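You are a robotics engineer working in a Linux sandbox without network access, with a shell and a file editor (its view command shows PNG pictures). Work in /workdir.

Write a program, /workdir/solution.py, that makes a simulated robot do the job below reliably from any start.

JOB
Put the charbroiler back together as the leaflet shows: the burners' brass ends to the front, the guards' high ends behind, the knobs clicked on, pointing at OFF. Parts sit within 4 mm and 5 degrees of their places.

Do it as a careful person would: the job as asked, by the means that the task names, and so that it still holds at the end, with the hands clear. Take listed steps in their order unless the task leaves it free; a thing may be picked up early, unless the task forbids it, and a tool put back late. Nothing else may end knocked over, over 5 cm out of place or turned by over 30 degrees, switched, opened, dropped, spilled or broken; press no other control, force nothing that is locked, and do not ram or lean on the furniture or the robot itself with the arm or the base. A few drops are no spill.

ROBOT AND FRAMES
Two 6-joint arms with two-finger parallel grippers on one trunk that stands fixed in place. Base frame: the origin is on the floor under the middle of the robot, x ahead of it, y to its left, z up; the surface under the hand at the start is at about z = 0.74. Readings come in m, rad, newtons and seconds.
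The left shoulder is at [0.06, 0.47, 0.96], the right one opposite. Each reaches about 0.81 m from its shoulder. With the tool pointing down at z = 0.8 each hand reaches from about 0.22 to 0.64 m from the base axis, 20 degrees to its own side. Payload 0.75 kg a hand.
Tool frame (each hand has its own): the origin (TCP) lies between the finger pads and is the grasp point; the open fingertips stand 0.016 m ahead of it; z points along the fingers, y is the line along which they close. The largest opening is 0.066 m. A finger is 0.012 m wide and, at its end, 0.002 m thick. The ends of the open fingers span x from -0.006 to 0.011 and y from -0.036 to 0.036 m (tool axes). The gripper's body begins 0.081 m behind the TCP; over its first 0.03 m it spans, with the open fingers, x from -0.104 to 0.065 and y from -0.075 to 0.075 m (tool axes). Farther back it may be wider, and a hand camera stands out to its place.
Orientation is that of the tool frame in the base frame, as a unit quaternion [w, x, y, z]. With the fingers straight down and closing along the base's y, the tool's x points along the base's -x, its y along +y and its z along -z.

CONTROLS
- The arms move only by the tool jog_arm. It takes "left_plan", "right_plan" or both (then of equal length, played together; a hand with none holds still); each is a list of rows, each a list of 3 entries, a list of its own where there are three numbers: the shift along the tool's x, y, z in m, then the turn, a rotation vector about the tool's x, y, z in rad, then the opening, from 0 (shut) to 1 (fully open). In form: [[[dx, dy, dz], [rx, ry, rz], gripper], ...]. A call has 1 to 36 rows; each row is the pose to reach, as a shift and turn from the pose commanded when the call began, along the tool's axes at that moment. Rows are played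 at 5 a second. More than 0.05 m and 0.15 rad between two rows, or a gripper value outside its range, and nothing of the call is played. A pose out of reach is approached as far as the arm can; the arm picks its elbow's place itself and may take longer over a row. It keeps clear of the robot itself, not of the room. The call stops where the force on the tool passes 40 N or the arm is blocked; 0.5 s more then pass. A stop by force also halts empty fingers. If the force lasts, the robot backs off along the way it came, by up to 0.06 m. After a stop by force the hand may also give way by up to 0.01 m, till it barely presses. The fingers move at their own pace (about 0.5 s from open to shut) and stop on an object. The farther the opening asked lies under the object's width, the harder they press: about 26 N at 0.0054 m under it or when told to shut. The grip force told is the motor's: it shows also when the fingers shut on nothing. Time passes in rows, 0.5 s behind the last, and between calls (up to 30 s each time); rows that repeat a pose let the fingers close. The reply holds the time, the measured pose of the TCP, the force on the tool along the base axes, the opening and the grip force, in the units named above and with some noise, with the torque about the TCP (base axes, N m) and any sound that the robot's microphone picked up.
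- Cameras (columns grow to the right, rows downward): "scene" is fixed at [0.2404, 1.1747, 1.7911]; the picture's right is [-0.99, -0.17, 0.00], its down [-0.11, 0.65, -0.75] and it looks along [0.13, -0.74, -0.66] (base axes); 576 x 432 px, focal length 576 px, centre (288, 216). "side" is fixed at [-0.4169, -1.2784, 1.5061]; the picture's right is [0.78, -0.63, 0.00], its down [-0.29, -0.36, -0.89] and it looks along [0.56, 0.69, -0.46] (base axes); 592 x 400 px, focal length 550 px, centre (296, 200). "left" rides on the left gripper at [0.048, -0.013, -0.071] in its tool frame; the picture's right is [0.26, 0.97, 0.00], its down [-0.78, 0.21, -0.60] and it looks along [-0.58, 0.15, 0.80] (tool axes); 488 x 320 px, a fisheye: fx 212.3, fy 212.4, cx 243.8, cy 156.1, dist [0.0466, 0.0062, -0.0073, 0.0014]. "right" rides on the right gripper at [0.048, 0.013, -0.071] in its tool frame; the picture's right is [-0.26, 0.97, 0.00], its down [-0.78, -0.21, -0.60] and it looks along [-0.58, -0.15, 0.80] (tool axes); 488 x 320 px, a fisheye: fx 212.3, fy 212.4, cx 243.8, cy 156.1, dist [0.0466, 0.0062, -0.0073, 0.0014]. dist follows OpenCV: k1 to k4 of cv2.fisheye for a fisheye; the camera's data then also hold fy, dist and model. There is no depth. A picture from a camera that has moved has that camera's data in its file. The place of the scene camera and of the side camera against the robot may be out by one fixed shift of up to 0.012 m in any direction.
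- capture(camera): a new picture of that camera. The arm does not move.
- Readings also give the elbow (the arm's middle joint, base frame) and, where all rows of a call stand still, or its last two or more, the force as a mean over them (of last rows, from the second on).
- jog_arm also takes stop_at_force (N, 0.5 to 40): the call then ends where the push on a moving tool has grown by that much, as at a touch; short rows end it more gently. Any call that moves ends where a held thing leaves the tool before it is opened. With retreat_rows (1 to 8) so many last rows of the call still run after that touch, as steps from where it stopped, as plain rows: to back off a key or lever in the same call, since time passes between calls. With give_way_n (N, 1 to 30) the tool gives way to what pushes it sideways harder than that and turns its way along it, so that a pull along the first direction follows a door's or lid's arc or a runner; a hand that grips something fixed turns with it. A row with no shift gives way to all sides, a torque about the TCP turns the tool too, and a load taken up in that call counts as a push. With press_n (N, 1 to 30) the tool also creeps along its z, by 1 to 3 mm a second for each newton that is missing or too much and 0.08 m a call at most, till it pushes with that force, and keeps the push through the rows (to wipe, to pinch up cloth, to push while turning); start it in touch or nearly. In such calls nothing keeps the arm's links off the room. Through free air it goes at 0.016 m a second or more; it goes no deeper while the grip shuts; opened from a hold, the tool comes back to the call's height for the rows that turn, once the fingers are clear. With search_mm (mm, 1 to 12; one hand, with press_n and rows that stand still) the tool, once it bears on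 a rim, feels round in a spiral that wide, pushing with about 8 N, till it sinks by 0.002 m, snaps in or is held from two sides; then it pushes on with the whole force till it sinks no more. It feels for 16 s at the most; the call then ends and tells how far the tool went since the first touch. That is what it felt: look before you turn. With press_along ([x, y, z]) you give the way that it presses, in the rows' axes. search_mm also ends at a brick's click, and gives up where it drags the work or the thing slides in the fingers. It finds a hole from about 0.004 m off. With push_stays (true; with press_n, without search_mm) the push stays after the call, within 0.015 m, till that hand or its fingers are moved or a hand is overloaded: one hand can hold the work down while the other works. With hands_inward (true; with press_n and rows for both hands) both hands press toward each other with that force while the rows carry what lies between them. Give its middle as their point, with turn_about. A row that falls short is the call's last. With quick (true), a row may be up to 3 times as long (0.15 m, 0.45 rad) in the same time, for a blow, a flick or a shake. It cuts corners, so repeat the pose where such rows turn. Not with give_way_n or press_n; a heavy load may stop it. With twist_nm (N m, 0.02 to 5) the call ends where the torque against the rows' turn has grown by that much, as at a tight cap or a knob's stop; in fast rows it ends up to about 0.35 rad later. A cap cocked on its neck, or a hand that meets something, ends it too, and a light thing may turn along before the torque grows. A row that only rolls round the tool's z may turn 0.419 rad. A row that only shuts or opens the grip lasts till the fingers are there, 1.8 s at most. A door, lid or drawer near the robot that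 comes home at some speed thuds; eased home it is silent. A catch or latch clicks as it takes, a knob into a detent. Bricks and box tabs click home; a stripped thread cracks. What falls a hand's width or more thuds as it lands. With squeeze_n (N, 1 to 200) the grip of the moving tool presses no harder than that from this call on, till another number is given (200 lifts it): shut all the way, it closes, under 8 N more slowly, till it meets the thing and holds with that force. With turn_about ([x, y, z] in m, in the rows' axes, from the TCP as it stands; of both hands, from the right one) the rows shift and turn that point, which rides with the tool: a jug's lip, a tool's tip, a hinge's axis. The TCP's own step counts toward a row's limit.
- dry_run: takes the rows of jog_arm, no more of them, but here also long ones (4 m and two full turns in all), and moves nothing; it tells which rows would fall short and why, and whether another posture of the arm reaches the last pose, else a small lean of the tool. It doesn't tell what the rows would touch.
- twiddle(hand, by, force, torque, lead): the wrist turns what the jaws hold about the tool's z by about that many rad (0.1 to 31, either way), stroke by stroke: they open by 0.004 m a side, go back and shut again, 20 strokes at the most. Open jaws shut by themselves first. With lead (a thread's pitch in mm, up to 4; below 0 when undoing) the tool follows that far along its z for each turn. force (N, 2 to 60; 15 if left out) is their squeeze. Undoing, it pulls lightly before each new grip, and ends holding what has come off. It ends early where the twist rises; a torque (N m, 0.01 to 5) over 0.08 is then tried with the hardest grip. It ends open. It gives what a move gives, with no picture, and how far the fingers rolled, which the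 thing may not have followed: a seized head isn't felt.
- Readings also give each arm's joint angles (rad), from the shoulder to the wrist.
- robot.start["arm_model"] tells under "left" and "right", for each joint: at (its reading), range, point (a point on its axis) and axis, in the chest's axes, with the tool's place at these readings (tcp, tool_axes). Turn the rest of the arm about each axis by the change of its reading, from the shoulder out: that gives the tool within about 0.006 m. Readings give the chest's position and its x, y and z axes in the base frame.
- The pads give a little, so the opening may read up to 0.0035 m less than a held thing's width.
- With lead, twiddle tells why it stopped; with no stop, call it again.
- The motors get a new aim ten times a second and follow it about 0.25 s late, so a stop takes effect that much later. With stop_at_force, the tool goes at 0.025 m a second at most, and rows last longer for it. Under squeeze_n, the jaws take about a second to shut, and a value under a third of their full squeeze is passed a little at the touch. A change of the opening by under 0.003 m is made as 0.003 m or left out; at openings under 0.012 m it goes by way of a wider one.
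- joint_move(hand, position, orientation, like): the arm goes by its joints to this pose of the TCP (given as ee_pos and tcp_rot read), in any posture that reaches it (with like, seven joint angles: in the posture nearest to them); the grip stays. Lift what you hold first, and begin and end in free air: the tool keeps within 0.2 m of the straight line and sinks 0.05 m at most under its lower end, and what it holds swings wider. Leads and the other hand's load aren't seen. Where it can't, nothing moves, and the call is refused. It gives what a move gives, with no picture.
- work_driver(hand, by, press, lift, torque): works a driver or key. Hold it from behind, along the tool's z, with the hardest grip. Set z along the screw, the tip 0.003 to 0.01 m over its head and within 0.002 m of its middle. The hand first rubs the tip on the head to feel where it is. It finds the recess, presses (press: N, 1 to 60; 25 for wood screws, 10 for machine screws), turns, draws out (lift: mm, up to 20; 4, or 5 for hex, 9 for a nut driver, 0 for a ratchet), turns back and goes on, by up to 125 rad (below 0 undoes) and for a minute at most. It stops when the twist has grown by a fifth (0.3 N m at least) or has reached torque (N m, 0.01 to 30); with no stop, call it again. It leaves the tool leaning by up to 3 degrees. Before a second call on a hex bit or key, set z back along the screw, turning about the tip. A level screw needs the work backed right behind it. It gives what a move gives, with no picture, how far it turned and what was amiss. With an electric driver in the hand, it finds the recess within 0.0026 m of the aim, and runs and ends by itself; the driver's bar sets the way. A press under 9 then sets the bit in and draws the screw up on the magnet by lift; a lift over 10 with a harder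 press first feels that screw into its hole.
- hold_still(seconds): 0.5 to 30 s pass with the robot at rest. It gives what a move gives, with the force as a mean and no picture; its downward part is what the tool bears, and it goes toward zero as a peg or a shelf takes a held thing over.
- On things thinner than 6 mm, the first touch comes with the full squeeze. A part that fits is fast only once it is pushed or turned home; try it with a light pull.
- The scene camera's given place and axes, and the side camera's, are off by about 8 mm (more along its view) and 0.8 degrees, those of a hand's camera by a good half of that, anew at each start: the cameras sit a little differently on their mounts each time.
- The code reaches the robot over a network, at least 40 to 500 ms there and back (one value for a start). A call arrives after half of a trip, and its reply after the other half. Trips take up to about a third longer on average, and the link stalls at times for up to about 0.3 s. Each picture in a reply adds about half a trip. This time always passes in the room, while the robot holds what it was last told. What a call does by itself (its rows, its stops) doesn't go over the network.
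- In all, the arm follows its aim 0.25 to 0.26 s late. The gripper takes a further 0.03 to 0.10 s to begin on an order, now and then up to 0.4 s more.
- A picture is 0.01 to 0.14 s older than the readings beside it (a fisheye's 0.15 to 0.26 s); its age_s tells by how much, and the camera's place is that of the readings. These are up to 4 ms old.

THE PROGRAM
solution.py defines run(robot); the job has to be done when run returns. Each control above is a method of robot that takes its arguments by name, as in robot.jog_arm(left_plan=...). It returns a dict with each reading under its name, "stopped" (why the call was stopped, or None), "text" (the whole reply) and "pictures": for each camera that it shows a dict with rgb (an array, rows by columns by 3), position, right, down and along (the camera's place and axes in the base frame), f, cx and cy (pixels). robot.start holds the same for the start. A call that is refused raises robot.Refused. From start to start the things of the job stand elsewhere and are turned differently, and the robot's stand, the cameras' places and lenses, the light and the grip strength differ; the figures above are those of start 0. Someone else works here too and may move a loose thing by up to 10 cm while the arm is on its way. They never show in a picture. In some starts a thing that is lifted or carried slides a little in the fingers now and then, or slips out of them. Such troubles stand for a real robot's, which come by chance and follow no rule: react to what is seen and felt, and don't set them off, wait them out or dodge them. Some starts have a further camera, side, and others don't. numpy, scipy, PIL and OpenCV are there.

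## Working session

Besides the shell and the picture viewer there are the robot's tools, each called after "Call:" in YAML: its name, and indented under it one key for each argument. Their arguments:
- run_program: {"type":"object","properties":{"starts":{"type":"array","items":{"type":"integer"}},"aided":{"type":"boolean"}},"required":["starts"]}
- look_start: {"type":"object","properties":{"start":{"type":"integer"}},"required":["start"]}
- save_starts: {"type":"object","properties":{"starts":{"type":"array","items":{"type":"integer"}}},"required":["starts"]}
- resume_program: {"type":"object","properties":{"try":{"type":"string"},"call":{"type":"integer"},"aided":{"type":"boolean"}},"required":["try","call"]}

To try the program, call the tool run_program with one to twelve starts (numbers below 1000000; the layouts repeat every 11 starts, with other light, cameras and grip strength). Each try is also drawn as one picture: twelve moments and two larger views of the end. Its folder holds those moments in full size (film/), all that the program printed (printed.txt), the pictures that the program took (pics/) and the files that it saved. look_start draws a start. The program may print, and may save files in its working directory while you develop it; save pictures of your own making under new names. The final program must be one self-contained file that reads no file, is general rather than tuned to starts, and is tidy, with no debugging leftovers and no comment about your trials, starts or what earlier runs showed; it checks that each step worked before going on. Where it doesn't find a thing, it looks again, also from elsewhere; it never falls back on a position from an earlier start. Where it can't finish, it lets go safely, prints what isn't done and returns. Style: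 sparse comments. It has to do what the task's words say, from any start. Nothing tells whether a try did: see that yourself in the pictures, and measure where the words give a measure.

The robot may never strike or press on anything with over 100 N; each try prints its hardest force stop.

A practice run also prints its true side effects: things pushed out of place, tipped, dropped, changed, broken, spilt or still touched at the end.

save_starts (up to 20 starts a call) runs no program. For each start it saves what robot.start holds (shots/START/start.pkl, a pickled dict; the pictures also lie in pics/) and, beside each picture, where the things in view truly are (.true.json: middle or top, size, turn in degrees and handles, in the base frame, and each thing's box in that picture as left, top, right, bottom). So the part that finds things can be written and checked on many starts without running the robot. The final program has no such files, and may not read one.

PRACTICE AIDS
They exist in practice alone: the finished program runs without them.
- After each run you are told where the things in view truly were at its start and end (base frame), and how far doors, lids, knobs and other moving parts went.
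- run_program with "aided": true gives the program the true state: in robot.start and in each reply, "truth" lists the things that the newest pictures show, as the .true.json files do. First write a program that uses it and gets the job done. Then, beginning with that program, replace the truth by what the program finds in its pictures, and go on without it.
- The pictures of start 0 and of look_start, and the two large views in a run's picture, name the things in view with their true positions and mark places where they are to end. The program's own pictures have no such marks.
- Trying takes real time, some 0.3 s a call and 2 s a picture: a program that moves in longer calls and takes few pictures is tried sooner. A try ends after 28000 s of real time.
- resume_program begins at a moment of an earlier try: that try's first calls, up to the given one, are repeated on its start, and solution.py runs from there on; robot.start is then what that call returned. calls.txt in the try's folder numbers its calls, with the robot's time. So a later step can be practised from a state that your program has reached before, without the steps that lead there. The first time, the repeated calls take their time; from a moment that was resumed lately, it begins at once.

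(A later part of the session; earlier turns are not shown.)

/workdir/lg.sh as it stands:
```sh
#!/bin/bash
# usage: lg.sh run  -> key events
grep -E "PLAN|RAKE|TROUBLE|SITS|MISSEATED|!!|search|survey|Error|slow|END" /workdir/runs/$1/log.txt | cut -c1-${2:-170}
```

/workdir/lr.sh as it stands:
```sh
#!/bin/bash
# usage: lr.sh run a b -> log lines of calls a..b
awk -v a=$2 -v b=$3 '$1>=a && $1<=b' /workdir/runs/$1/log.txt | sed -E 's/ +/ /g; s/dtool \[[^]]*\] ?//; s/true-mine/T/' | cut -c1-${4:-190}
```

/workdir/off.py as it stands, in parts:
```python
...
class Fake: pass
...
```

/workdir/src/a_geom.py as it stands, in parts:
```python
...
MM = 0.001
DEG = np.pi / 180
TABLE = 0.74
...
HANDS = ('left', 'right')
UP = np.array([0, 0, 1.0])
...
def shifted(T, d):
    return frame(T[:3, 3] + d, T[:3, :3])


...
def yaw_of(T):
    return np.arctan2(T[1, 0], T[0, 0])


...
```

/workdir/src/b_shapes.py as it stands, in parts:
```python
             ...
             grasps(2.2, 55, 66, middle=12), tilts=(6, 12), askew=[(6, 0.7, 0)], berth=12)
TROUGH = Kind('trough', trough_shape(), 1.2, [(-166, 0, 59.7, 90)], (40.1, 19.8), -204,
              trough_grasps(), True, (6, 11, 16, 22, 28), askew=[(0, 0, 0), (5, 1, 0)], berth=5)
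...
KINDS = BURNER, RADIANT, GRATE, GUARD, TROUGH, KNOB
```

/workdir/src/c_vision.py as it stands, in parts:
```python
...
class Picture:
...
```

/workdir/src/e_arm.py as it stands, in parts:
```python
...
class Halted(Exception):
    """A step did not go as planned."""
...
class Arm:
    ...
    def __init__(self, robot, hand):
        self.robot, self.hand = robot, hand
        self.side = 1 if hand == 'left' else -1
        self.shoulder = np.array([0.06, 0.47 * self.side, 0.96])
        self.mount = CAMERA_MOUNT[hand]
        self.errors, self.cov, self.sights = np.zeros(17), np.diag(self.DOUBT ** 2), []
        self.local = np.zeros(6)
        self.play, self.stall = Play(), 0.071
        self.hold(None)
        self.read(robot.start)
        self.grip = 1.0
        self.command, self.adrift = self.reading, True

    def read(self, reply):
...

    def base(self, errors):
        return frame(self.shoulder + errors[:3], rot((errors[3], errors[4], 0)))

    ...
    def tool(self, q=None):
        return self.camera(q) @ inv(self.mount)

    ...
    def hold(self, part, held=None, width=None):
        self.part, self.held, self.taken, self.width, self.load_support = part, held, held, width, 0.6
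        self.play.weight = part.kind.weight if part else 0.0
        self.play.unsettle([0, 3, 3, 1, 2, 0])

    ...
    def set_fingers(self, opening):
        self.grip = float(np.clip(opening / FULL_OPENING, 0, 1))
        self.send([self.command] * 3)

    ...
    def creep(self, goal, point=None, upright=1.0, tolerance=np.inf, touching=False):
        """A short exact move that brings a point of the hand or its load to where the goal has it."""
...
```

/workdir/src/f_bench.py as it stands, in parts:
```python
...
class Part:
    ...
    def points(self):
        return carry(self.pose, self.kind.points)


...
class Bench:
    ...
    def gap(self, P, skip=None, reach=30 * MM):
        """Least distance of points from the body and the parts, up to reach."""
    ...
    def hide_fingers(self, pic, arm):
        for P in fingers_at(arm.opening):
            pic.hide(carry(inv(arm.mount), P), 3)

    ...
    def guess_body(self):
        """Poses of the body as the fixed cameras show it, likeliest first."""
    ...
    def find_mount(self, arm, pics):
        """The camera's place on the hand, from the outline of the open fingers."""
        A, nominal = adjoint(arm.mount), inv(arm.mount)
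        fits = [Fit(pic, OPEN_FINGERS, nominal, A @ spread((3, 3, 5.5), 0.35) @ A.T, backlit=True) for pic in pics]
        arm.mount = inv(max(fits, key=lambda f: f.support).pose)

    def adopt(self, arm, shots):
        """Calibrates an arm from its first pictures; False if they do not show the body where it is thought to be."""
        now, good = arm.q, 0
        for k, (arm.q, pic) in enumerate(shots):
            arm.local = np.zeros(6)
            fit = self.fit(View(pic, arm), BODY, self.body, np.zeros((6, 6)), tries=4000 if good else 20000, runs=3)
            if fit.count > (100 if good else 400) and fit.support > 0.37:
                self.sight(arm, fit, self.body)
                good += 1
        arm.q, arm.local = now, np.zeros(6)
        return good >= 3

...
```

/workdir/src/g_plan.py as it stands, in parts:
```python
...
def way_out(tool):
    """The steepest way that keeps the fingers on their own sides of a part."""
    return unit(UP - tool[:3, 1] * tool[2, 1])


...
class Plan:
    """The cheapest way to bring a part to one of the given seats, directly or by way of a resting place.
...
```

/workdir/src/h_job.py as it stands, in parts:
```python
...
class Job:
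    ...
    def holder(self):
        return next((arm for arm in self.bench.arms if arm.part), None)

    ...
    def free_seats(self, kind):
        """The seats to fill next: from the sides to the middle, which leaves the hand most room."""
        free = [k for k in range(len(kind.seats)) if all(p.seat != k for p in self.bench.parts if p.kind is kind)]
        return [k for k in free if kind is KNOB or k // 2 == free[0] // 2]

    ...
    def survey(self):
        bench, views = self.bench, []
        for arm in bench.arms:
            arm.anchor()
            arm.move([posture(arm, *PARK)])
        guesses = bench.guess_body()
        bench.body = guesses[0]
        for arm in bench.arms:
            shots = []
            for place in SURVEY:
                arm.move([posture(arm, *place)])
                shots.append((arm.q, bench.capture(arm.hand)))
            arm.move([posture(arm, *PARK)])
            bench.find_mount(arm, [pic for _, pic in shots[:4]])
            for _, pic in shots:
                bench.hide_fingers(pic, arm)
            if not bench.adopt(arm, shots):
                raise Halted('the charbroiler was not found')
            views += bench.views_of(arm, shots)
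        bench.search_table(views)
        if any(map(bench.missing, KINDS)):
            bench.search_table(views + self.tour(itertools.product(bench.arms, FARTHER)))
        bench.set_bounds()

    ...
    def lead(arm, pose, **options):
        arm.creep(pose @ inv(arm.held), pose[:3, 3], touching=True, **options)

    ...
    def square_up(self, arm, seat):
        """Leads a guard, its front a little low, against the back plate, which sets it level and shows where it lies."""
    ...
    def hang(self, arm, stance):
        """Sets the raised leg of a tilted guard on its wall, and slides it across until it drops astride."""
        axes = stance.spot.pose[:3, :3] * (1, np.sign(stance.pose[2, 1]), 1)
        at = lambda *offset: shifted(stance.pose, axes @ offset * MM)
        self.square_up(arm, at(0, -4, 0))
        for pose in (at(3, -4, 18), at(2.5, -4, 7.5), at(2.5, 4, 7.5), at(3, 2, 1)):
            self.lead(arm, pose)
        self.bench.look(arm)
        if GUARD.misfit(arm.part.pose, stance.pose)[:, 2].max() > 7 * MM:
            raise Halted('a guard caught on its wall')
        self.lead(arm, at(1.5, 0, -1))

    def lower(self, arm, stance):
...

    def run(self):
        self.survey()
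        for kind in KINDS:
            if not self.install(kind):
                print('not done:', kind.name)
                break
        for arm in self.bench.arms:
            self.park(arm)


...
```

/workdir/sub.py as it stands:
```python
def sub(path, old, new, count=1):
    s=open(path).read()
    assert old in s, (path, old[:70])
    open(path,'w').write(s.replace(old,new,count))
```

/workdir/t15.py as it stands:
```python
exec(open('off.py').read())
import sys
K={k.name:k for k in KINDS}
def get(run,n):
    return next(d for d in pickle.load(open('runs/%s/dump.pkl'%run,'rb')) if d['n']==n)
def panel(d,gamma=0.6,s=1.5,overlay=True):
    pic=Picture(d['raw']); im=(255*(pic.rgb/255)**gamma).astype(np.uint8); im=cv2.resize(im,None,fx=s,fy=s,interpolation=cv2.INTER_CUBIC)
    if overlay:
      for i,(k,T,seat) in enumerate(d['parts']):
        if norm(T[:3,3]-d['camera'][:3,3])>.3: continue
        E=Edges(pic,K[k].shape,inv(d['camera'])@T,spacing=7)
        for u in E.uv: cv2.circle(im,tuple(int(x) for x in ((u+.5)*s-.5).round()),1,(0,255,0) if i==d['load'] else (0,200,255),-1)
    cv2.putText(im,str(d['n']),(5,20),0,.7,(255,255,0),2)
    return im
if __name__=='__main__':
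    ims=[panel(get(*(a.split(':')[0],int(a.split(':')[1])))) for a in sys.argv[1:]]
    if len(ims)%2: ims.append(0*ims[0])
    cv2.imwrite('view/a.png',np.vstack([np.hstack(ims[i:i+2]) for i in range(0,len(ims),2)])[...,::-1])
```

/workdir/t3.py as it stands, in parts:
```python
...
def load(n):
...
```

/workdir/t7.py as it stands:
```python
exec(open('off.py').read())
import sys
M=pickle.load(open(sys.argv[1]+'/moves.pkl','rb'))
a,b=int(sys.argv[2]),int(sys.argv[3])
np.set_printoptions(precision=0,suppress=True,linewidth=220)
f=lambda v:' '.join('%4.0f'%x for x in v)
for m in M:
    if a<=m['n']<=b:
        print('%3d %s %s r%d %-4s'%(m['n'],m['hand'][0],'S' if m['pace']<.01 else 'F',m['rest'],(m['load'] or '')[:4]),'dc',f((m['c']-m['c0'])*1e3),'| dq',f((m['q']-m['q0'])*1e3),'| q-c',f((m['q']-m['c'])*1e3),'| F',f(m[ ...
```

```bash
cd /workdir && ./lr.sh 023_start14 141 162 150; python3 t7.py runs/023_start14 141 162
```

```text
 141 look body n939 s0.65 | load s0.62/12 d[ 0. 0.1 0. 0.3 -0. 0.1] | x-12.8 y2.7,2.9 z36.7,37.6 T [ 2.6 -0.7 -1.1] yaw -0.0
 143 creep err [ 1. -0. -0.] [0.8 0.1 0.2]
 144 look body n1002 s0.65 | load s0.65/3 d[ 0. 0. 0. 0. -0. -0.] | x-5.9 y-7.6,-7.5 z30.4,39.3 T [ 2.9 -0.8 -0.7] yaw -0.0
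 145 creep err [-6.9 4. 0.9] [0.8 0.9 0.1]
 146 creep err [-2.4 5.3 1.1] [0.2 1. 0.5]
 147 creep err [-1. 5.8 7.1] [0.5 0.3 0.5]
 148 creep err [-0.5 0.3 7. ] [ 0.7 -0.1 0.2]
 149 creep err [-0.7 3.6 13. ] [ 0.3 -0.5 0.1]
 150 look body n967 s0.65 | load s0.65/3 d[ 0. -0.3 0. 2.5 0. -0.3] | x2.1 y3.2,1.5 z12.8,14.6 T [-0.2 -0.8 0.2] yaw 0.4
 150 TROUBLE a guard caught on its wall
 151 creep err [-0.6 3.2 0.3] [ 0.4 -0.2 0.1]
 151 PLAN guard [ 529. -170. 944.] cost 0.4 0.1s seat 0 r p-17 r3 o12 w2 t6 z1 op7.0 h39
 153 look body n901 s0.64 | load s0.60/12 d[ 0. 0.3 0.1 -2.4 0. 0.1] | x-12.0 y3.2,5.2 z37.3,37.7 T [ 0.7 -0.4 -0.2] yaw -0.4
 154 creep err [0.2 1.3 0.3] [ 0.8 0.3 -0. ]
 155 look body n959 s0.66 | load s0.62/3 d[ 0. -0. -0. -0.1 0. 0.1] | x-7.1 y-5.6,-7.1 z31.3,38.8 T [ 1. -0.8 -0.9] yaw 0.3
 156 creep err [-5.7 3.5 -1.2] [ 0.6 1.2 -0. ]
 157 creep err [-2.4 3.1 1.8] [0.2 0.9 0.2]
 158 creep err [-0.8 1.3 4.6] [ 0.4 0.5 -0.2]
 159 creep err [-1. -1.7 -5.1] [-0.4 0.1 -0. ]
 160 creep err [-1.2 1.2 0.7] [-0.3 0.1 0.1]
 161 look body n967 s0.67 | load s0.66/3 d[ 0. -0.3 0. 2.1 0. -0.4] | x1.9 y0.8,0.1 z1.9,1.6 T [ 0.7 -0.1 -0.8] yaw 0.2
 162 creep err [ 0.8 -1.3 3. ] [-0. -0.5 -0.3]
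142 r S r0 guar dc  -21  -76   67    1  -71  -18 | dq  -26  -30   63    2  -63  -23 | q-c   -1   58   -0    3    8   -6 | F   15    9    0
143 r S r0 guar dc    6   18   -7   -0    3    8 | dq    1   -2    2    0   -5    2 | q-c   -6   38    8    4   -0  -12 | F    3    2   -4
145 r S r0 guar dc  -18   77  -92    0   37  -19 | dq   -4   43  -75    9   44   -5 | q-c    8    4   26   13    7    2 | F  -22  -10   -6
146 r S r0 guar dc    7   32    9   -0  -14    2 | dq    8   33   -2    2  -11    0 | q-c    9    5   15   14   10   -1 | F  -16   -6   -0
147 r S r0 guar dc   -0  -21   53    0  -40    0 | dq    1   -9   32   -4  -37    3 | q-c   11   17   -6   11   13    2 | F    3    6   12
148 r S r0 guar dc   18   26   -9   -0   -9   24 | dq    5    0    2   -5   -8   12 | q-c   -3   -9    5    6   14  -10 | F  -10   -4   10
149 r S r0 guar dc   -2   11    0   -4   -3    5 | dq    7    2   -1  -12   -2   11 | q-c    5  -18    4   -2   15   -4 | F  -17   -8   11
151 r S r0 guar dc   -2  -95 -133    1  144  -18 | dq   -5  -20 -117   10  129  -16 | q-c    2   57   20    7   -0   -2 | F   -2   -1   -8
152 r F r0 guar dc   -3  -53  180   44 -121   -4 | dq   -2  -54  161   35 -116    0 | q-c    3   57    1   -2    4    2 | F   14   10   -0
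154 r S r0 guar dc    2  -11   32  -54  -27   29 | dq   -2  -12   28  -45  -23   17 | q-c   -1   56   -4    7    8  -10 | F   14    9    1
156 r S r0 guar dc  -18  102 -105    1   40  -27 | dq   -7   51  -80    5   44  -12 | q-c   10    5   21   10   12    5 | F  -22   -9   -6
157 r S r0 guar dc    2   30   10   -0  -11    4 | dq    5   26    2    2  -10   -2 | q-c   13    1   13   12   13   -1 | F  -16   -4   -0
158 r S r0 guar dc    0  -21   59   -7  -48   18 | dq   -4   -5   36   -2  -39    7 | q-c   10   17  -10   18   21  -12 | F    1    6   12
159 r S r0 guar dc   29   26  -10   -2  -12   14 | dq   17   17    4  -23  -17   20 | q-c   -2    8    4   -3   17   -6 | F   -3   -4    4
160 r S r0 guar dc   -6    6    0    1   -5   -2 | dq    0    1    0    2   -4   -2 | q-c    4    4    4   -2   18   -6 | F   -4   -1    7
162 r S r0 guar dc  -17  -76   62   45  -52  -31 | dq  -19  -31   56   37  -57  -21 | q-c    2   49   -2  -11   12    4 | F   12    6    2
```

```bash
cd /workdir && cat > e1.py <<'EOF'
from sub import sub
B,G,H='src/b_shapes.py','src/g_plan.py','src/h_job.py'
sub(B,"(40.1, 19.8), -204,","(40.1, 19.8), -201,")
sub(H,'''        self.square_up(arm, at(0, -4, 0))
        for pose in (at(3, -4, 18), at(2.5, -4, 7.5), at(2.5, 4, 7.5), at(3, 2, 1)):
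''','''        self.square_up(arm, at(0, -5, 0))
        for pose in (at(3, -8, 18), at(2.5, -8, 7.5), at(2.5, 5, 7.5), at(2.5, 2, -1)):
''')
sub(H,'''            raise Halted('a guard caught on its wall')
        self.lead(arm, at(1.5, 0, -1))
''','''            raise Halted('a guard caught on its wall')
''')
sub(H,'''        guesses = bench.guess_body()
        bench.body = guesses[0]
''','''        guesses = bench.guess_body()[:5]
''')
sub(H,'''            if not bench.adopt(arm, shots):
                raise Halted('the charbroiler was not found')
''','''            if not any(bench.adopt(arm, shots, body) for body in guesses):
                raise Halted('the charbroiler was not found')
            guesses = [bench.body]
''')
F='src/f_bench.py'
sub(F,'''    def adopt(self, arm, shots):
        """Calibrates an arm from its first pictures; False if they do not show the body where it is thought to be."""
        now, good = arm.q, 0
''','''    def adopt(self, arm, shots, body):
        """Calibrates an arm from its first pictures; False if they do not show the body at the given pose."""
        self.body, now, good = body, arm.q, 0
        arm.forget()
''')
E='src/e_arm.py'
sub(E,'''        self.errors, self.cov, self.sights = np.zeros(17), np.diag(self.DOUBT ** 2), []
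        self.local = np.zeros(6)
        self.play''','''        self.forget()
        self.play''')
sub(E,'''    def base(self, errors):''','''    def forget(self):
        self.errors, self.cov, self.sights = np.zeros(17), np.diag(self.DOUBT ** 2), []
        self.local = np.zeros(6)

    def base(self, errors):''')
s=open(H).read()
a=s.index("    def run(self):")
s=s[:a]+'''    def set_down(self, arm):
        """Frees a hand: its load goes to a resting place, or else straight down until it bears."""
        part = arm.part
        steps = Plan(self.bench, part, []).steps
        if steps and self.attempt(self.put, steps[0]) and not arm.part:
            return
        drop = 0
        while min(self.bench.gap(part.points() - drop * UP, part), part.points()[:, 2].min() - drop - TABLE) > 3 * MM:
            drop += 2 * MM
        self.attempt(self.lead, arm, shifted(part.pose, -(drop + 3 * MM) * UP))
        arm.hold(None)
        arm.set_fingers(arm.opening + 8 * MM)
        arm.creep(shifted(arm.tool(), 60 * MM * way_out(arm.tool())), touching=True)

    @staticmethod
    def attempt(step, *arguments):
        try:
            step(*arguments)
        except Halted as error:
            print(error)
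            return False
        return True

    def run(self):
        if self.attempt(self.survey):
            all(map(self.install, KINDS))
            if self.holder():
                self.attempt(self.set_down, self.holder())
            for arm in self.bench.arms:
                self.attempt(self.park, arm)
        left = [f'{kind.name}s' for kind in KINDS if self.free_seats(kind)]
        print('not done: ' + ', '.join(left) if left else 'all parts are in place')


def run(robot):
    Job(robot).run()
'''
open(H,'w').write(s)
EOF
python3 e1.py; grep -n "adopt" *.py | grep -v solution; ./build.sh dev/dbg.py
```

```text
e1.py:17:sub(H,'''            if not bench.adopt(arm, shots):
e1.py:19:''','''            if not any(bench.adopt(arm, shots, body) for body in guesses):
e1.py:24:sub(F,'''    def adopt(self, arm, shots):
e1.py:27:''','''    def adopt(self, arm, shots, body):
t.py:12:        ok=B.adopt(arm,shots); V+=B.views_of(arm,shots); assert ok
2053 solution.py
```

Call:
run_program:
  starts: [22,23,24,25]
  aided: true

```text
start 22: the program ran to its end; ended at 1094 s after 606 calls; force stops 6, the hardest at 42 N; side effects: none; picture: runs/024_start22/film.png
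truly, at the start (base frame, m): tube burner middle [0.237, 0.181, 0.752], turned -20.0 degrees; flame radiant middle [0.477, 0.206, 0.753], turned -3.0 degrees; tube burner middle [0.328, 0.224, 0.752], turned -9.0 degrees; flame radiant middle [0.56, 0.234, 0.753], turned 1.0 degrees; tube burner middle [0.406, 0.188, 0.752], turned 3.0 degrees; flame radiant middle [0.652, 0.233, 0.753], turned -169.0 degrees; cast iron grate middle [0.282, -0.463, 0.752], turned 10.0 degrees; cast iron grate middle [0.38, -0.46, 0.752], turned 0.0 degrees; cast iron grate middle [0.472, -0.457, 0.752], turned -2.0 degrees; cast iron grate middle [0.615, -0.457, 0.752], turned 2.0 degrees; cast iron grate middle [0.743, -0.365, 0.752], turned -160.0 degrees; splash guard middle [0.389, 0.393, 0.781], turned -93.0 degrees; splash guard middle [0.561, 0.514, 0.781], turned 57.0 degrees; grease trough middle [0.542, -0.752, 0.76], turned 164.0 degrees; gas knob middle [0.332, -0.68, 0.755], turned -136.0 degrees; gas knob middle [0.392, -0.64, 0.755], turned -90.0 degrees
truly, at the end (base frame, m): tube burner middle [0.519, -0.119, 0.802], turned -90.0 degrees; flame radiant middle [0.519, -0.219, 0.835], turned -90.0 degrees; tube burner middle [0.52, -0.22, 0.802], turned -90.0 degrees; flame radiant middle [0.52, -0.021, 0.835], turned -90.0 degrees; tube burner middle [0.52, -0.021, 0.802], turned -90.0 degrees; flame radiant middle [0.52, -0.119, 0.835], turned -90.0 degrees; cast iron grate middle [0.379, -0.456, 0.767], turned 52.0 degrees; cast iron grate middle [0.521, -0.24, 0.868], turned 90.0 degrees; cast iron grate middle [0.472, -0.458, 0.752], turned -1.0 degrees; cast iron grate middle [0.615, -0.457, 0.752], turned 2.0 degrees; cast iron grate middle [0.743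, -0.365, 0.752], turned -160.0 degrees; splash guard middle [0.389, 0.393, 0.781], turned -93.0 degrees; splash guard middle [0.561, 0.514, 0.781], turned 57.0 degrees; grease trough middle [0.542, -0.752, 0.76], turned 164.0 degrees; gas knob middle [0.332, -0.68, 0.755], turned -136.0 degrees; gas knob middle [0.392, -0.64, 0.755], turned -90.0 degrees
a grate slipped out of the fingers
the right arm was stopped: stopped in row 6 (right hand): the force on the tool passed its limit at 40 N (the readings are from after the stop); the commanded pose is now the measured one
the right arm was stopped: stopped in row 7 (right hand): the force on the tool passed its limit at 42 N (the readings are from after the stop); the commanded pose is now the measured one
the right arm was stopped: stopped in row 6 (right hand): the force on the tool passed its limit at 40 N (the readings are from after the stop); the commanded pose is now the measured one
the right arm was stopped: stopped in row 4 (right hand): the force on the tool passed its limit at 40 N (the readings are from after the stop); the commanded pose is now the measured one
the right arm was stopped: stopped in row 3 (right hand): the force on the tool passed its limit at 40 N (the readings are from after the stop); the commanded pose is now the measured one
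the right arm was stopped: stopped in row 7 (right hand): the force on the tool passed its limit at 40 N (the readings are from after the stop); the commanded pose is now the measured one
not done: grates, guards, troughs, knobs
seated 331000 calls 606 sim 1094 cpu 163

start 23: the program ran to its end; ended at 1132 s after 504 calls; force stops 0; side effects: none; picture: runs/024_start23/film.png
truly, at the start (base frame, m): tube burner middle [0.245, 0.263, 0.752], turned 27.0 degrees; flame radiant middle [0.474, 0.268, 0.753], turned -2.0 degrees; tube burner middle [0.343, 0.282, 0.752], turned -4.0 degrees; flame radiant middle [0.598, 0.252, 0.753], turned -4.0 degrees; tube burner middle [0.412, 0.251, 0.752], turned -1.0 degrees; flame radiant middle [0.678, 0.281, 0.753], turned 0.0 degrees; cast iron grate middle [0.263, -0.386, 0.752], turned 16.0 degrees; cast iron grate middle [0.374, -0.42, 0.752], turned -1.0 degrees; cast iron grate middle [0.467, -0.388, 0.752], turned 8.0 degrees; cast iron grate middle [0.573, -0.45, 0.752], turned 4.0 degrees; cast iron grate middle [0.698, -0.442, 0.752], turned 14.0 degrees; splash guard middle [0.441, 0.417, 0.781], turned -91.0 degrees; splash guard middle [0.367, 0.533, 0.781], turned -92.0 degrees; grease trough middle [0.625, -0.686, 0.76], turned -145.0 degrees; gas knob middle [0.267, -0.552, 0.755], turned -175.0 degrees; gas knob middle [0.35, -0.628, 0.755], turned -92.0 degrees
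truly, at the end (base frame, m): tube burner middle [0.521, -0.07, 0.802], turned -90.0 degrees; flame radiant middle [0.521, 0.029, 0.835], turned 90.0 degrees; tube burner middle [0.519, -0.171, 0.802], turned -90.0 degrees; flame radiant middle [0.521, -0.169, 0.835], turned -90.0 degrees; tube burner middle [0.52, 0.028, 0.802], turned -90.0 degrees; flame radiant middle [0.52, -0.07, 0.835], turned -90.0 degrees; cast iron grate middle [0.26, -0.386, 0.752], turned 16.0 degrees; cast iron grate middle [0.374, -0.42, 0.752], turned -1.0 degrees; cast iron grate middle [0.467, -0.388, 0.752], turned 8.0 degrees; cast iron grate middle [0.573, -0.45, 0.752], turned 4.0 degrees; cast iron grate middle [0.698, -0.442, 0.752], turned 14.0 degrees; splash guard middle [0.441, 0.417, 0.781], turned -91.0 degrees; splash guard middle [0.367, 0.533, 0.781], turned -92.0 degrees; grease trough middle [0.625, -0.686, 0.76], turned -145.0 degrees; gas knob middle [0.267, -0.552, 0.755], turned -175.0 degrees; gas knob middle [0.35, -0.628, 0.755], turned -92.0 degrees
a radiant is not where it was seen
the fingers missed a grate
the fingers missed a grate
the fingers missed a grate
the fingers missed a grate
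the fingers missed a grate
the fingers missed a grate
the fingers missed a grate
not done: grates, guards, troughs, knobs
seated 330000 calls 504 sim 1131 cpu 141

start 24: the program ran to its end; ended at 279 s after 102 calls; force stops 0; side effects: none; picture: runs/024_start24/film.png
truly, at the start (base frame, m): tube burner middle [0.272, 0.256, 0.752], turned 3.0 degrees; flame radiant middle [0.53, 0.305, 0.753], turned 0.0 degrees; tube burner middle [0.367, 0.326, 0.752], turned 20.0 degrees; flame radiant middle [0.615, 0.333, 0.753], turned 5.0 degrees; tube burner middle [0.46, 0.319, 0.752], turned 3.0 degrees; flame radiant middle [0.692, 0.31, 0.753], turned 0.0 degrees; cast iron grate middle [0.331, -0.361, 0.752], turned 2.0 degrees; cast iron grate middle [0.431, -0.348, 0.752], turned -5.0 degrees; cast iron grate middle [0.529, -0.345, 0.752], turned 1.0 degrees; cast iron grate middle [0.628, -0.352, 0.752], turned -5.0 degrees; cast iron grate middle [0.762, -0.427, 0.752], turned 26.0 degrees; splash guard middle [0.467, 0.497, 0.781], turned -85.0 degrees; splash guard middle [0.473, 0.629, 0.781], turned 111.0 degrees; grease trough middle [0.663, -0.637, 0.76], turned -1.0 degrees; gas knob middle [0.323, -0.551, 0.755], turned -104.0 degrees; gas knob middle [0.457, -0.526, 0.755], turned -109.0 degrees
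truly, at the end (base frame, m): tube burner middle [0.272, 0.256, 0.752], turned 3.0 degrees; flame radiant middle [0.53, 0.305, 0.753], turned 0.0 degrees; tube burner middle [0.569, 0.079, 0.802], turned -83.0 degrees; flame radiant middle [0.615, 0.333, 0.753], turned 5.0 degrees; tube burner middle [0.46, 0.319, 0.752], turned 3.0 degrees; flame radiant middle [0.692, 0.31, 0.753], turned 0.0 degrees; cast iron grate middle [0.331, -0.361, 0.752], turned 2.0 degrees; cast iron grate middle [0.431, -0.348, 0.752], turned -5.0 degrees; cast iron grate middle [0.529, -0.345, 0.752], turned 1.0 degrees; cast iron grate middle [0.628, -0.352, 0.752], turned -5.0 degrees; cast iron grate middle [0.762, -0.427, 0.752], turned 26.0 degrees; splash guard middle [0.467, 0.497, 0.781], turned -85.0 degrees; splash guard middle [0.473, 0.629, 0.781], turned 111.0 degrees; grease trough middle [0.663, -0.637, 0.76], turned -1.0 degrees; gas knob middle [0.323, -0.551, 0.755], turned -104.0 degrees; gas knob middle [0.457, -0.526, 0.755], turned -109.0 degrees
no burner can be taken
no burner can be taken
no burner can be taken
no burner can be taken
no burner can be taken
no burner can be taken
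no burner can be taken
not done: burners, radiants, grates, guards, troughs, knobs
seated 000000 calls 102 sim 279 cpu 151

start 25: the program ran to its end; ended at 895 s after 491 calls; force stops 0; side effects: none; picture: runs/024_start25/film.png
truly, at the start (base frame, m): tube burner middle [0.25, 0.279, 0.752], turned 4.0 degrees; flame radiant middle [0.479, 0.31, 0.753], turned -4.0 degrees; tube burner middle [0.338, 0.29, 0.752], turned 7.0 degrees; flame radiant middle [0.562, 0.313, 0.753], turned 3.0 degrees; tube burner middle [0.4, 0.328, 0.752], turned -5.0 degrees; flame radiant middle [0.7, 0.314, 0.753], turned -170.0 degrees; cast iron grate middle [0.246, -0.357, 0.752], turned 9.0 degrees; cast iron grate middle [0.382, -0.367, 0.752], turned 5.0 degrees; cast iron grate middle [0.475, -0.338, 0.752], turned 1.0 degrees; cast iron grate middle [0.586, -0.339, 0.752], turned -2.0 degrees; cast iron grate middle [0.75, -0.237, 0.752], turned -178.0 degrees; splash guard middle [0.456, 0.466, 0.781], turned -92.0 degrees; splash guard middle [0.403, 0.566, 0.781], turned -107.0 degrees; grease trough middle [0.67, -0.588, 0.76], turned -28.0 degrees; gas knob middle [0.287, -0.523, 0.755], turned 56.0 degrees; gas knob middle [0.362, -0.54, 0.755], turned -63.0 degrees
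truly, at the end (base frame, m): tube burner middle [0.521, 0.079, 0.802], turned -90.0 degrees; flame radiant middle [0.521, 0.079, 0.835], turned 90.0 degrees; tube burner middle [0.519, -0.121, 0.802], turned -90.0 degrees; flame radiant middle [0.521, -0.119, 0.835], turned -90.0 degrees; tube burner middle [0.519, -0.02, 0.802], turned -90.0 degrees; flame radiant middle [0.521, -0.019, 0.835], turned -90.0 degrees; cast iron grate middle [0.244, -0.358, 0.752], turned 8.0 degrees; cast iron grate middle [0.382, -0.367, 0.752], turned 5.0 degrees; cast iron grate middle [0.475, -0.338, 0.752], turned 1.0 degrees; cast iron grate middle [0.586, -0.339, 0.752], turned -2.0 degrees; cast iron grate middle [0.75, -0.237, 0.752], turned -178.0 degrees; splash guard middle [0.456, 0.466, 0.781], turned -92.0 degrees; splash guard middle [0.403, 0.566, 0.781], turned -107.0 degrees; grease trough middle [0.67, -0.588, 0.76], turned -28.0 degrees; gas knob middle [0.287, -0.523, 0.755], turned 56.0 degrees; gas knob middle [0.362, -0.54, 0.755], turned -63.0 degrees
the fingers did not get down beside a radiant
a radiant did not follow the fingers
the fingers missed a grate
the fingers missed a grate
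the fingers missed a grate
the fingers missed a grate
the fingers missed a grate
the fingers missed a grate
the fingers missed a grate
not done: grates, guards, troughs, knobs
seated 330000 calls 491 sim 895 cpu 133
```

```bash
cd /workdir && ./lg.sh 024_start23 150 | tail -22 | head -8; ./lg.sh 024_start23 | grep -n "PLAN grate" | head -1; awk '/PLAN grate/{f=1} f' runs/024_start23/log.txt | head -24 | sed -E 's/ +/ /g' | cut -c1-170; echo; awk '/PLAN grate/{f=1} f' runs/024_start25/log.txt | head -20 | sed -E 's/ +/ /g' | cut -c1-170
```

```text
 336 PLAN radiant [300. -86. 872.] cost 0.7 0.2s seat 0 r p-16 r0 o-1 w52 t-7 z3 op3.5 h45
 357 SITS radiant [ 0.8  1.5  0.   0.   0.  -0.1] true-mine [ 2.  -0.3 -0. ] yaw 0.3
 357 RAKE radiant (array([-90. ,   0.5,   0. ]), 0.056, False) [32, 28, 20, 12]
 366 PLAN radiant [571. 264. 740.] cost 3.5 0.5s seat 2 l p-24 r0 o1 w52 t0 z0 op6.9 h50 | l p-24 r0 o1 w52 t0 z0 op5.0 h50 | r p24 r0 o-1 w52 t0 z0 o
 378 PLAN radiant [571. 264. 791.] cost 3.1 0.3s seat 2 l p-24 r-1 o1 w52 t0 z0 op5.0 h50 | r p24 r0 o-1 w52 t0 z0 op5.0 h50 | r p24 r0 o-1 w52 t4 z2 
 388 PLAN radiant [299. -86. 820.] cost 0.6 0.2s seat 2 r p24 r0 o-1 w52 t0 z0 op5.0 h50 | r p24 r0 o-1 w52 t4 z2 op6.9 h46
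 403 PLAN radiant [299. -85. 871.] cost 0.2 0.2s seat 2 r p24 r0 o-1 w52 t4 z2 op6.9 h46
 430 SITS radiant [ 0.4 -0.4  0.   0.   0.  -0. ] true-mine [ 1.2  0.1 -0. ] yaw 0.2
36: 430 PLAN grate [ 237. -403.  740.] cost 2.3 0.3s seat 0 r p8 r0 o-0 w10 t11 z0 op5.0 h110 | r p8 r0 o-0 w10 t0 z0 op5.0 h50
 430 PLAN grate [ 237. -403. 740.] cost 2.3 0.3s seat 0 r p8 r0 o-0 w10 t11 z0 op5.0 h110 | r p8 r0 o-0 w10 t0 z0 op5.0 h50
 433 look body n93 s0.74 dtool [ 0.1 0.3 0.5 -0. 0.1 -0.1]
 433 measure grate True n542 s0.62 d [ 0.6 -0.5 0. 0. 0. -0.1] true-mine [-1.5 -1.7 0.2] yaw 0.0
 434 creep err [-0.9 -0.1 -1.3] [-0.2 0.4 0.1]
 435 look body n30 s0.93 dtool [0. 0. 0. 0. 0. 0.]
 435 measure grate True n572 s0.65 d [0.6 0.3 0. 0. 0. 0.1] true-mine [-2.2 -2. 0.2] yaw -0.1
 436 creep err [ 0.6 0.3 -0.1] [0. 0.4 0.1]
 437 creep err [-0. -0.1 -0.1] [-0.2 0.2 0. ]
 438 fingers 0.0 -> 12.7 F30 moved [ 0.2 1.3 -0.2 -0.3 0. 0.3]
 439 TROUBLE the fingers missed a grate
 440 creep err [3.8 2.1 3.1] [ 0.3 -0.7 -0.1]
 440 PLAN grate [ 237. -402. 740.] cost 2.3 0.3s seat 0 r p8 r0 o-0 w10 t11 z0 op5.0 h110 | r p8 r0 o-0 w10 t0 z0 op5.0 h50
 443 look body n96 s0.76 dtool [ 0. 0.3 0.2 -0. 0.1 -0.1]
 443 measure grate True n543 s0.62 d [-0.9 0.6 0. 0. 0. -0.1] true-mine [-1. -1.7 0.2] yaw 0.1
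 444 creep err [-0.7 -0.2 0.2] [ 0.1 -0.2 -0.1]
 445 look body n33 s0.94 dtool [0. 0. 0. 0. 0. 0.]
 445 measure grate True n570 s0.64 d [0.9 0.1 0. 0. 0. 0.2] true-mine [-1.9 -1.8 0.2] yaw -0.1
 447 creep err [-0. 0.1 0.4] [0.3 0. 0.1]
 448 creep err [ 0.7 0.8 -0.2] [-0.3 0.8 -0.1]
 449 fingers 0.0 -> 12.7 F30 moved [-0.1 0.5 -0.2 -0.2 0.1 0. ]
 450 TROUBLE the fingers missed a grate
 451 creep err [ 0.7 0.8 -0.3] [ 0. -0.2 -0. ]
 451 PLAN grate [ 237. -402. 740.] cost 2.3 0.3s seat 0 r p8 r0 o-0 w10 t11 z0 op5.0 h110 | r p8 r0 o-0 w10 t0 z0 op5.0 h50
 454 look body n96 s0.73 dtool [ 0.1 -0.2 0.1 0.1 0.1 -0. ]

 412 PLAN grate [ 232. -382. 740.] cost 2.5 0.2s seat 0 r p-16 r0 o-0 w10 t11 z0 op5.0 h50 | r p-16 r0 o-0 w10 t0 z0 op5.0 h50
 416 look body n0 s0.00 dtool [0. 0. 0. 0. 0. 0.]
 416 measure grate True n543 s0.74 d [ 0.5 -0.6 0. 0. 0. 0.1] true-mine [-0.1 -1.3 0.2] yaw 0.1
 417 creep err [-0.7 -2.3 -1.7] [ 0.1 -0.1 0.2]
 418 look body n0 s0.00 dtool [0. 0. 0. 0. 0. 0.]
 418 measure grate True n533 s0.72 d [-0.5 0.2 0. 0. 0. -0. ] true-mine [ 0.5 -1.5 0.2] yaw 0.1
 419 creep err [-0.1 0.5 -0.4] [ 0.4 -0.2 0.3]
 421 creep err [ 0.1 0.7 -0.3] [ 0.1 0.7 -0. ]
 422 fingers 0.0 -> 13.0 F33 moved [ 0.1 -0.5 -0.2 0.2 -0. 0.4]
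 423 TROUBLE the fingers missed a grate
 424 creep err [-1. 1.9 1.6] [ 0.3 -0.4 0. ]
 424 PLAN grate [ 232. -382. 740.] cost 2.5 0.2s seat 0 r p-16 r0 o-0 w10 t11 z0 op5.0 h50 | r p-16 r0 o-0 w10 t0 z0 op5.0 h50
 427 look body n0 s0.00 dtool [0. 0. 0. 0. 0. 0.]
 427 measure grate True n571 s0.74 d [-0. 1. 0. 0. 0. 0.1] true-mine [-0.2 -0.3 0.2] yaw 0.0
 428 creep err [-1.6 -0.5 -0.7] [-0.2 0.3 0.3]
 429 look body n0 s0.00 dtool [0. 0. 0. 0. 0. 0.]
 429 measure grate True n540 s0.74 d [-0. 0. 0. 0. 0. 0.] true-mine [-0.2 -0.3 0.2] yaw -0.0
 433 creep err [-0.5 -0.5 -0. ] [-0.1 0.4 -0.1]
 435 creep err [ 0.2 0.5 -0.3] [-0.6 0.8 -0.1]
 436 fingers 0.0 -> 13.0 F33 moved [-0.5 -0.5 -0.4 0.2 0. 0.2]
```

```bash
cd /workdir && sed -E 's/ +/ /g' runs/024_start24/log.txt | grep -v creep | cut -c1-200 | head -48
```

```text
 48 search 17 found; missing {} 
 48 survey {} body [541.3 -10.4] 1.14 cpu 56
 48 W [27.6 1.5 0. 0. 0. -1.1] rms 0.8 true body [568.6 -19.2] 0.06
 48 PLAN burner [331. 326. 740.] cost 9.8 2.3s seat 1 l p-31 r14 o-11 w24 t0 z0 op3.5 h50 | l p-31 r14 o-11 w24 t0 z22 op5.0 h24
 51 look body n0 s0.00 dtool [0. 0. 0. 0. 0. 0.]
 51 measure burner True n166 s0.77 d [-3.1 1.4 0. 0. 0. -1.1] true-mine [ 6.9 -5. 0. ] yaw 0.8
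 53 look body n0 s0.00 dtool [0. 0. 0. 0. 0. 0.]
 53 measure burner True n246 s0.64 d [ 0.1 0.9 0. 0. 0. -0.1] true-mine [ 6.9 -5.8 0. ] yaw 1.0
 60 fingers 0.0 -> 22.3 F33 moved [ 0.4 0.7 0.1 -0.1 -0.1 0.2]
 63 look body n0 s0.00 dtool [0. 0. 0. 0. 0. 0.] | load s0.56/3 d[ 1.4 0.2 0.1 2.2 0.6 -0.9] true-mine [ 7.9 -5.3 0.1] yaw 1.1
 63 PLAN burner [329. 322. 790.] cost 9.7 0.7s seat 1 l p-31 r16 o-10 w24 t0 z22 op2.5 h24
 66 look body n472 s0.41 dtool [-2.3 -0. 1.3 -0.2 0.1 -0.2] | load s0.45/12 d[ 0.1 -0.3 0. 0.3 -0.2 0.4] | x0.1 y0.1,-0.8 z22.0,21.2 true-mine [ 3.3 17.1 -0.9] yaw 1.2
 71 look body n421 s0.40 dtool [-0.7 -0.4 0.7 0. 0.1 -0. ] | load s0.50/3 d[ 0.3 -0. -0.2 -0.1 -0.4 -0. ] | x0.8 y-0.1,-0.4 z14.8,15.9 true-mine [ 2.7 16.9 0.4] yaw 1.0
 73 look body n377 s0.40 dtool [ 0. 0.1 0.2 -0.1 0. -0. ] | load s0.52/3 d[-0.3 0.2 0.4 -0.5 -1.9 -0.1] | x1.8 y-0.0,0.3 z3.8,11.6 true-mine [ 2.2 17.6 -0. ] yaw 0.9
 78 look body n400 s0.41 dtool [-0.2 -0. 0.1 -0. 0.1 0. ] | load s0.49/3 d[ 0. -0.1 -0.1 -0.5 -0.2 0.3] | x-0.8 y1.4,1.0 z15.0,15.3 true-mine [ 2.3 16.6 -0.5] yaw 1.1
 80 look body n380 s0.41 dtool [-0.5 -0.5 0.1 0.1 -0.1 0. ] | load s0.49/3 d[ 0. 0. -0. -0.1 0. -0. ] | x-1.0 y-0.2,-0.0 z7.1,7.9 true-mine [ 2.5 17.8 0.2] yaw 0.9
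 85 look body n393 s0.43 dtool [ 0.2 -0.1 -0.3 0. 0. 0.1] | load s0.48/3 d[-0.1 -0. 0.1 0.2 -0. -0. ] | x-1.3 y-1.8,-2.1 z15.9,14.6 true-mine [ 1.7 17.6 0.4] yaw 1.0
 87 look body n355 s0.44 dtool [-0.1 -0. 0.1 -0. 0. -0. ] | load s0.48/3 d[-0. 0. 0. 0.2 -0. -0. ] | x-1.9 y-1.6,-1.5 z4.3,3.8 true-mine [ 2.3 18. -0.3] yaw 0.9
 89 look body n287 s0.46 dtool [-0.1 -0.2 0.2 0. -0. -0. ] | load s0.45/3 d[ 0.1 -0. -0.1 -0.1 0. 0. ] | x-1.3 y-1.7,-1.6 z-3.0,-4.1 true-mine [ 1.8 18.2 0.3] yaw 0.9
 92 look body n294 s0.46 dtool [-0. -0.2 -0.1 -0. -0. 0.1] | load s0.47/3 d[ 0. -0. 0. -0.3 0.1 0.1] | x-1.9 y-1.6,-1.2 z-1.6,-2.3 true-mine [ 2.3 18.1 0.6] yaw 0.8
 97 look body n770 s0.31 dtool [0. 0. 0. 0. 0. 0.]
 97 measure burner True n154 s0.32 d [-0.9 2.7 23. 9.3 5.3 -1.3] true-mine [ 0.3 -3.1 -22.1] yaw 7.8
 99 look body n965 s0.35 dtool [-0. 1.2 0.1 -0.3 0.1 0.1]
 99 measure burner False n174 s0.17 d [0. 0. 0. 0. 0. 0.] true-mine [ 0.4 -2.3 0.7] yaw 6.9
 99 MISSEATED burner [0. 0. 0. 0. 0. 0.] true-mine [ 0.4 -2.3 0.7] yaw 6.9
 99 PLAN burner [539. 90. 789.] cost inf 6.1s seat None 
 99 PLAN burner [539. 90. 789.] cost inf 6.2s seat None 
 99 TROUBLE no burner can be taken
 100 PLAN burner [539. 90. 789.] cost inf 6.7s seat None 
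 100 PLAN burner [539. 90. 789.] cost inf 6.2s seat None 
 100 TROUBLE no burner can be taken
 100 PLAN burner [539. 90. 789.] cost inf 5.5s seat None 
 100 PLAN burner [539. 90. 789.] cost inf 4.4s seat None 
 100 TROUBLE no burner can be taken
 100 PLAN burner [539. 90. 789.] cost inf 6.2s seat None 
 100 PLAN burner [539. 90. 789.] cost inf 6.7s seat None 
 100 TROUBLE no burner can be taken
 100 PLAN burner [539. 90. 789.] cost inf 6.4s seat None 
 100 PLAN burner [539. 90. 789.] cost inf 6.1s seat None 
 100 TROUBLE no burner can be taken
 100 PLAN burner [539. 90. 789.] cost inf 5.4s seat None 
 100 PLAN burner [539. 90. 789.] cost inf 6.4s seat None 
 100 TROUBLE no burner can be taken
 100 PLAN burner [539. 90. 789.] cost inf 5.9s seat None 
 100 PLAN burner [539. 90. 789.] cost inf 6.3s seat None 
 102 END sim 279 s cpu 151 s
```

```bash
cd /workdir && ls runs/024_start24/pics | head -8; ls runs/024_start24/pics | wc -l; cat runs/024_start24/pics/$(ls runs/024_start24/pics | grep json | head -4 | tail -1) | head -c 900; echo; head -8 runs/024_start24/calls.txt; cat t.py
```

```text
000_left.json
000_left.png
000_right.json
000_right.png
000_scene.json
000_scene.png
000_side.json
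000_side.png
80
{"position": [-0.6983, -0.984, 1.292], "right": [0.5999, -0.8001, 0.0], "down": [-0.2285, -0.1713, -0.9584], "along": [0.7668, 0.5749, -0.2856], "f": 549.5, "cx": 296.0, "cy": 200.0, "age_s": 0.023}
1 0.9 s joint_move
2 5.0 s jog_arm
3 5.9 s joint_move
4 10.5 s jog_arm
5 10.7 s capture
6 13.4 s capture
7 19.8 s jog_arm
8 20.0 s capture
exec(open('off.py').read())
import sys
out={}
for n in map(int,sys.argv[1:]):
    st,log=pickle.load(open(surveys()[n]+'/log.pkl','rb')); r=Fake(); r.start=st
    r.capture=lambda camera:{'pictures':{camera:[p for c,q,p in log if c==camera][0]}}
    t=time.time(); B=Bench(r); B.body=B.guess_body()[0]; V=[]
    for arm in B.arms:
        shots=[(q,Picture(p)) for c,q,p in log if c==arm.hand][1:]
        B.find_mount(arm,[p for _,p in shots[:4]])
        for _,p in shots: B.hide_fingers(p,arm)
        ok=B.adopt(arm,shots); V+=B.views_of(arm,shots); assert ok
    t1=time.time(); B.search_table(V); tr=truth(n); off=-(B.arms[0].errors[:3]+B.arms[1].errors[:3])/2*(1,1,0)
    print(n,'%.0f+%.0fs'%(t1-t,time.time()-t1),len(B.parts),' '.join('%s(%.0f,%.0f)'%(p.kind.name[:2],m[0]*1e3,m[1]) for p in B.parts for m in [tmatch(p.kind,p.pose,tr,off)]),flush=True)
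    pickle.dump((B.body,[(a.mount,a.errors,a.cov) for a in B.arms],[(p.kind.name,p.pose) for p in B.parts]),open('view/bench%d.pkl'%n,'wb'))
```

```bash
cd /workdir && cat > t27.py <<'EOF'
# replay the survey of a run: python3 t27.py RUN
exec(open('t15.py').read().split("if __name__")[0])
np.set_printoptions(precision=1,suppress=True,linewidth=200)
def rawpic(f):
    d=json.load(open(f[:-4]+'.json')); d['rgb']=cv2.imread(f)[...,::-1].copy(); return d
def survey_data(run):
    D=pickle.load(open('runs/%s/snaps.pkl'%run,'rb')); M=pickle.load(open('runs/%s/moves.pkl'%run,'rb'))
    fs=sorted(glob.glob('runs/%s/pics/*.png'%run))
    r=Fake(); r.start=dict(D['start'],pictures={f.split('_')[-1][:-4]:rawpic(f) for f in fs if os.path.basename(f).startswith('000')})
    later=[f for f in fs if not os.path.basename(f).startswith('000')]
    r.capture=lambda camera:{'pictures':{camera:rawpic([f for f in later if camera in f][0])}}
    shots={h:list(zip([m['q'] for m in M if m['hand']==h][1:11],[rawpic(f) for f in later if h in f][:10])) for h in HANDS}
    return r,shots,D
import os
if __name__=='__main__':
  for run in sys.argv[1:]:
    r,S,D=survey_data(run); B=Bench(r)
    G=B.guess_body(); print(run,[(T[:2,3]/MM,round(yaw_of(T)/DEG,1)) for T in G[:3]])
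    of=Bench.fit
    def fit(b,*a,**k):
        f=of(b,*a,**k); print('%d:%.2f'%(f.count,f.support),end=' '); return f
    Bench.fit=fit
    for arm in B.arms:
        shots=[(q,Picture(p)) for q,p in S[arm.hand]]
        B.find_mount(arm,[p for _,p in shots[:4]])
        for _,p in shots: B.hide_fingers(p,arm)
        ok=B.adopt(arm,shots,G[0]); print('\n',arm.hand,ok,arm.errors[:3]/MM,arm.errors[3:11]/DEG,arm.errors[11:14]/MM,arm.errors[14:]/DEG)
    Bench.fit=of
EOF
python3 t27.py 024_start24 024_start22 024_start23 024_start25
```

```text
024_start24 [(array([541.3, -10.4]), np.float64(1.1)), (array([562.5, -23.3]), np.float64(-0.1)), (array([562.7, -23.4]), np.float64(-0.1))]
1410:0.45 1518:0.38 997:0.42 699:0.40 605:0.41 373:0.55 161:0.45 111:0.63 123:0.63 200:0.64 
 left True [-32.9  -5.    6.2] [-0.2 -0.5  0.9  0.6  1.2 -2.4 -0.5  1.3] [-0.6 -0.6 -0.2] [-0.1  0.   0. ]
1399:0.56 1459:0.63 1143:0.54 809:0.56 584:0.70 406:0.68 198:0.64 54:0.88 117:0.62 189:0.65 
 right True [-20.8  -1.7  -0.4] [-0.   0.1  0.8 -0.3  0.2  1.1 -0.6  3.9] [ 0.1 -0.   0.6] [-0. -0.  0.]
024_start22 [(array([514.6, -99.1]), np.float64(0.2)), (array([514.7, -99.5]), np.float64(0.1)), (array([453.4,  97.7]), np.float64(2.0))]
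1291:0.51 682:0.57 551:0.61 894:0.46 142:0.67 53:0.83 56:0.82 0:0.00 0:0.00 0:0.00 
 left True [-8.9 14.5 -4.2] [ 0.  -0.  -0.8 -0.5  0.2  3.2 -0.7  0.6] [ 0.4  0.2 -0.3] [0.  0.1 0. ]
1612:0.64 1589:0.58 1507:0.59 1263:0.65 764:0.63 636:0.62 577:0.70 128:0.76 167:0.69 202:0.65 
 right True [-13.3  19.6  -2.3] [ 0.   0.  -0.1 -0.2 -0.3  0.6 -2.4  3. ] [0.4 0.2 0.4] [-0.1  0.1  0.1]
024_start23 [(array([495. , -87.1]), np.float64(-0.1)), (array([495.2, -87.1]), np.float64(-0.1)), (array([517.6, -84. ]), np.float64(-0.5))]
1438:0.52 731:0.56 780:0.52 1011:0.45 197:0.68 146:0.60 135:0.69 0:0.00 0:0.00 0:0.00 
 left True [-22.2 -18.7  -2.8] [ 0.  -0.5 -0.1 -0.2  0.5  0.2  0.2 -2.8] [-0.4  0.1  0.4] [-0.1  0.1  0.1]
1517:0.55 1383:0.50 1469:0.51 1129:0.54 596:0.58 381:0.57 284:0.61 55:0.86 122:0.66 166:0.63 
 right True [-36.5 -16.7   0.2] [-0.1 -0.1  0.   0.2 -0.3 -0.4 -2.6  1. ] [ 0.3 -0.1  0.5] [0. 0. 0.]
024_start25 [(array([502.8, -41.1]), np.float64(0.7)), (array([503.3, -40.2]), np.float64(0.7)), (array([503.1, -40.4]), np.float64(0.7))]
1454:0.49 1024:0.48 1032:0.50 856:0.46 452:0.53 399:0.56 206:0.61 44:0.85 89:0.71 103:0.63 
 left True [-15.6 -24.2  -1.4] [-0.1 -0.2  1.5 -0.  -0.  -2.3  2.3 -0.4] [-0.7  0.7 -0.2] [-0.1  0.   0. ]
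1400:0.64 1135:0.65 1192:0.60 1018:0.60 514:0.66 330:0.70 221:0.73 37:0.88 103:0.65 123:0.65 
 right True [-13.7 -25.8  -1.3] [-0.1 -0.4  0.7  0.2  0.2 -0.1 -0.7  0.7] [0.4 0.3 0.3] [-0.3  0.1  0.1]
```

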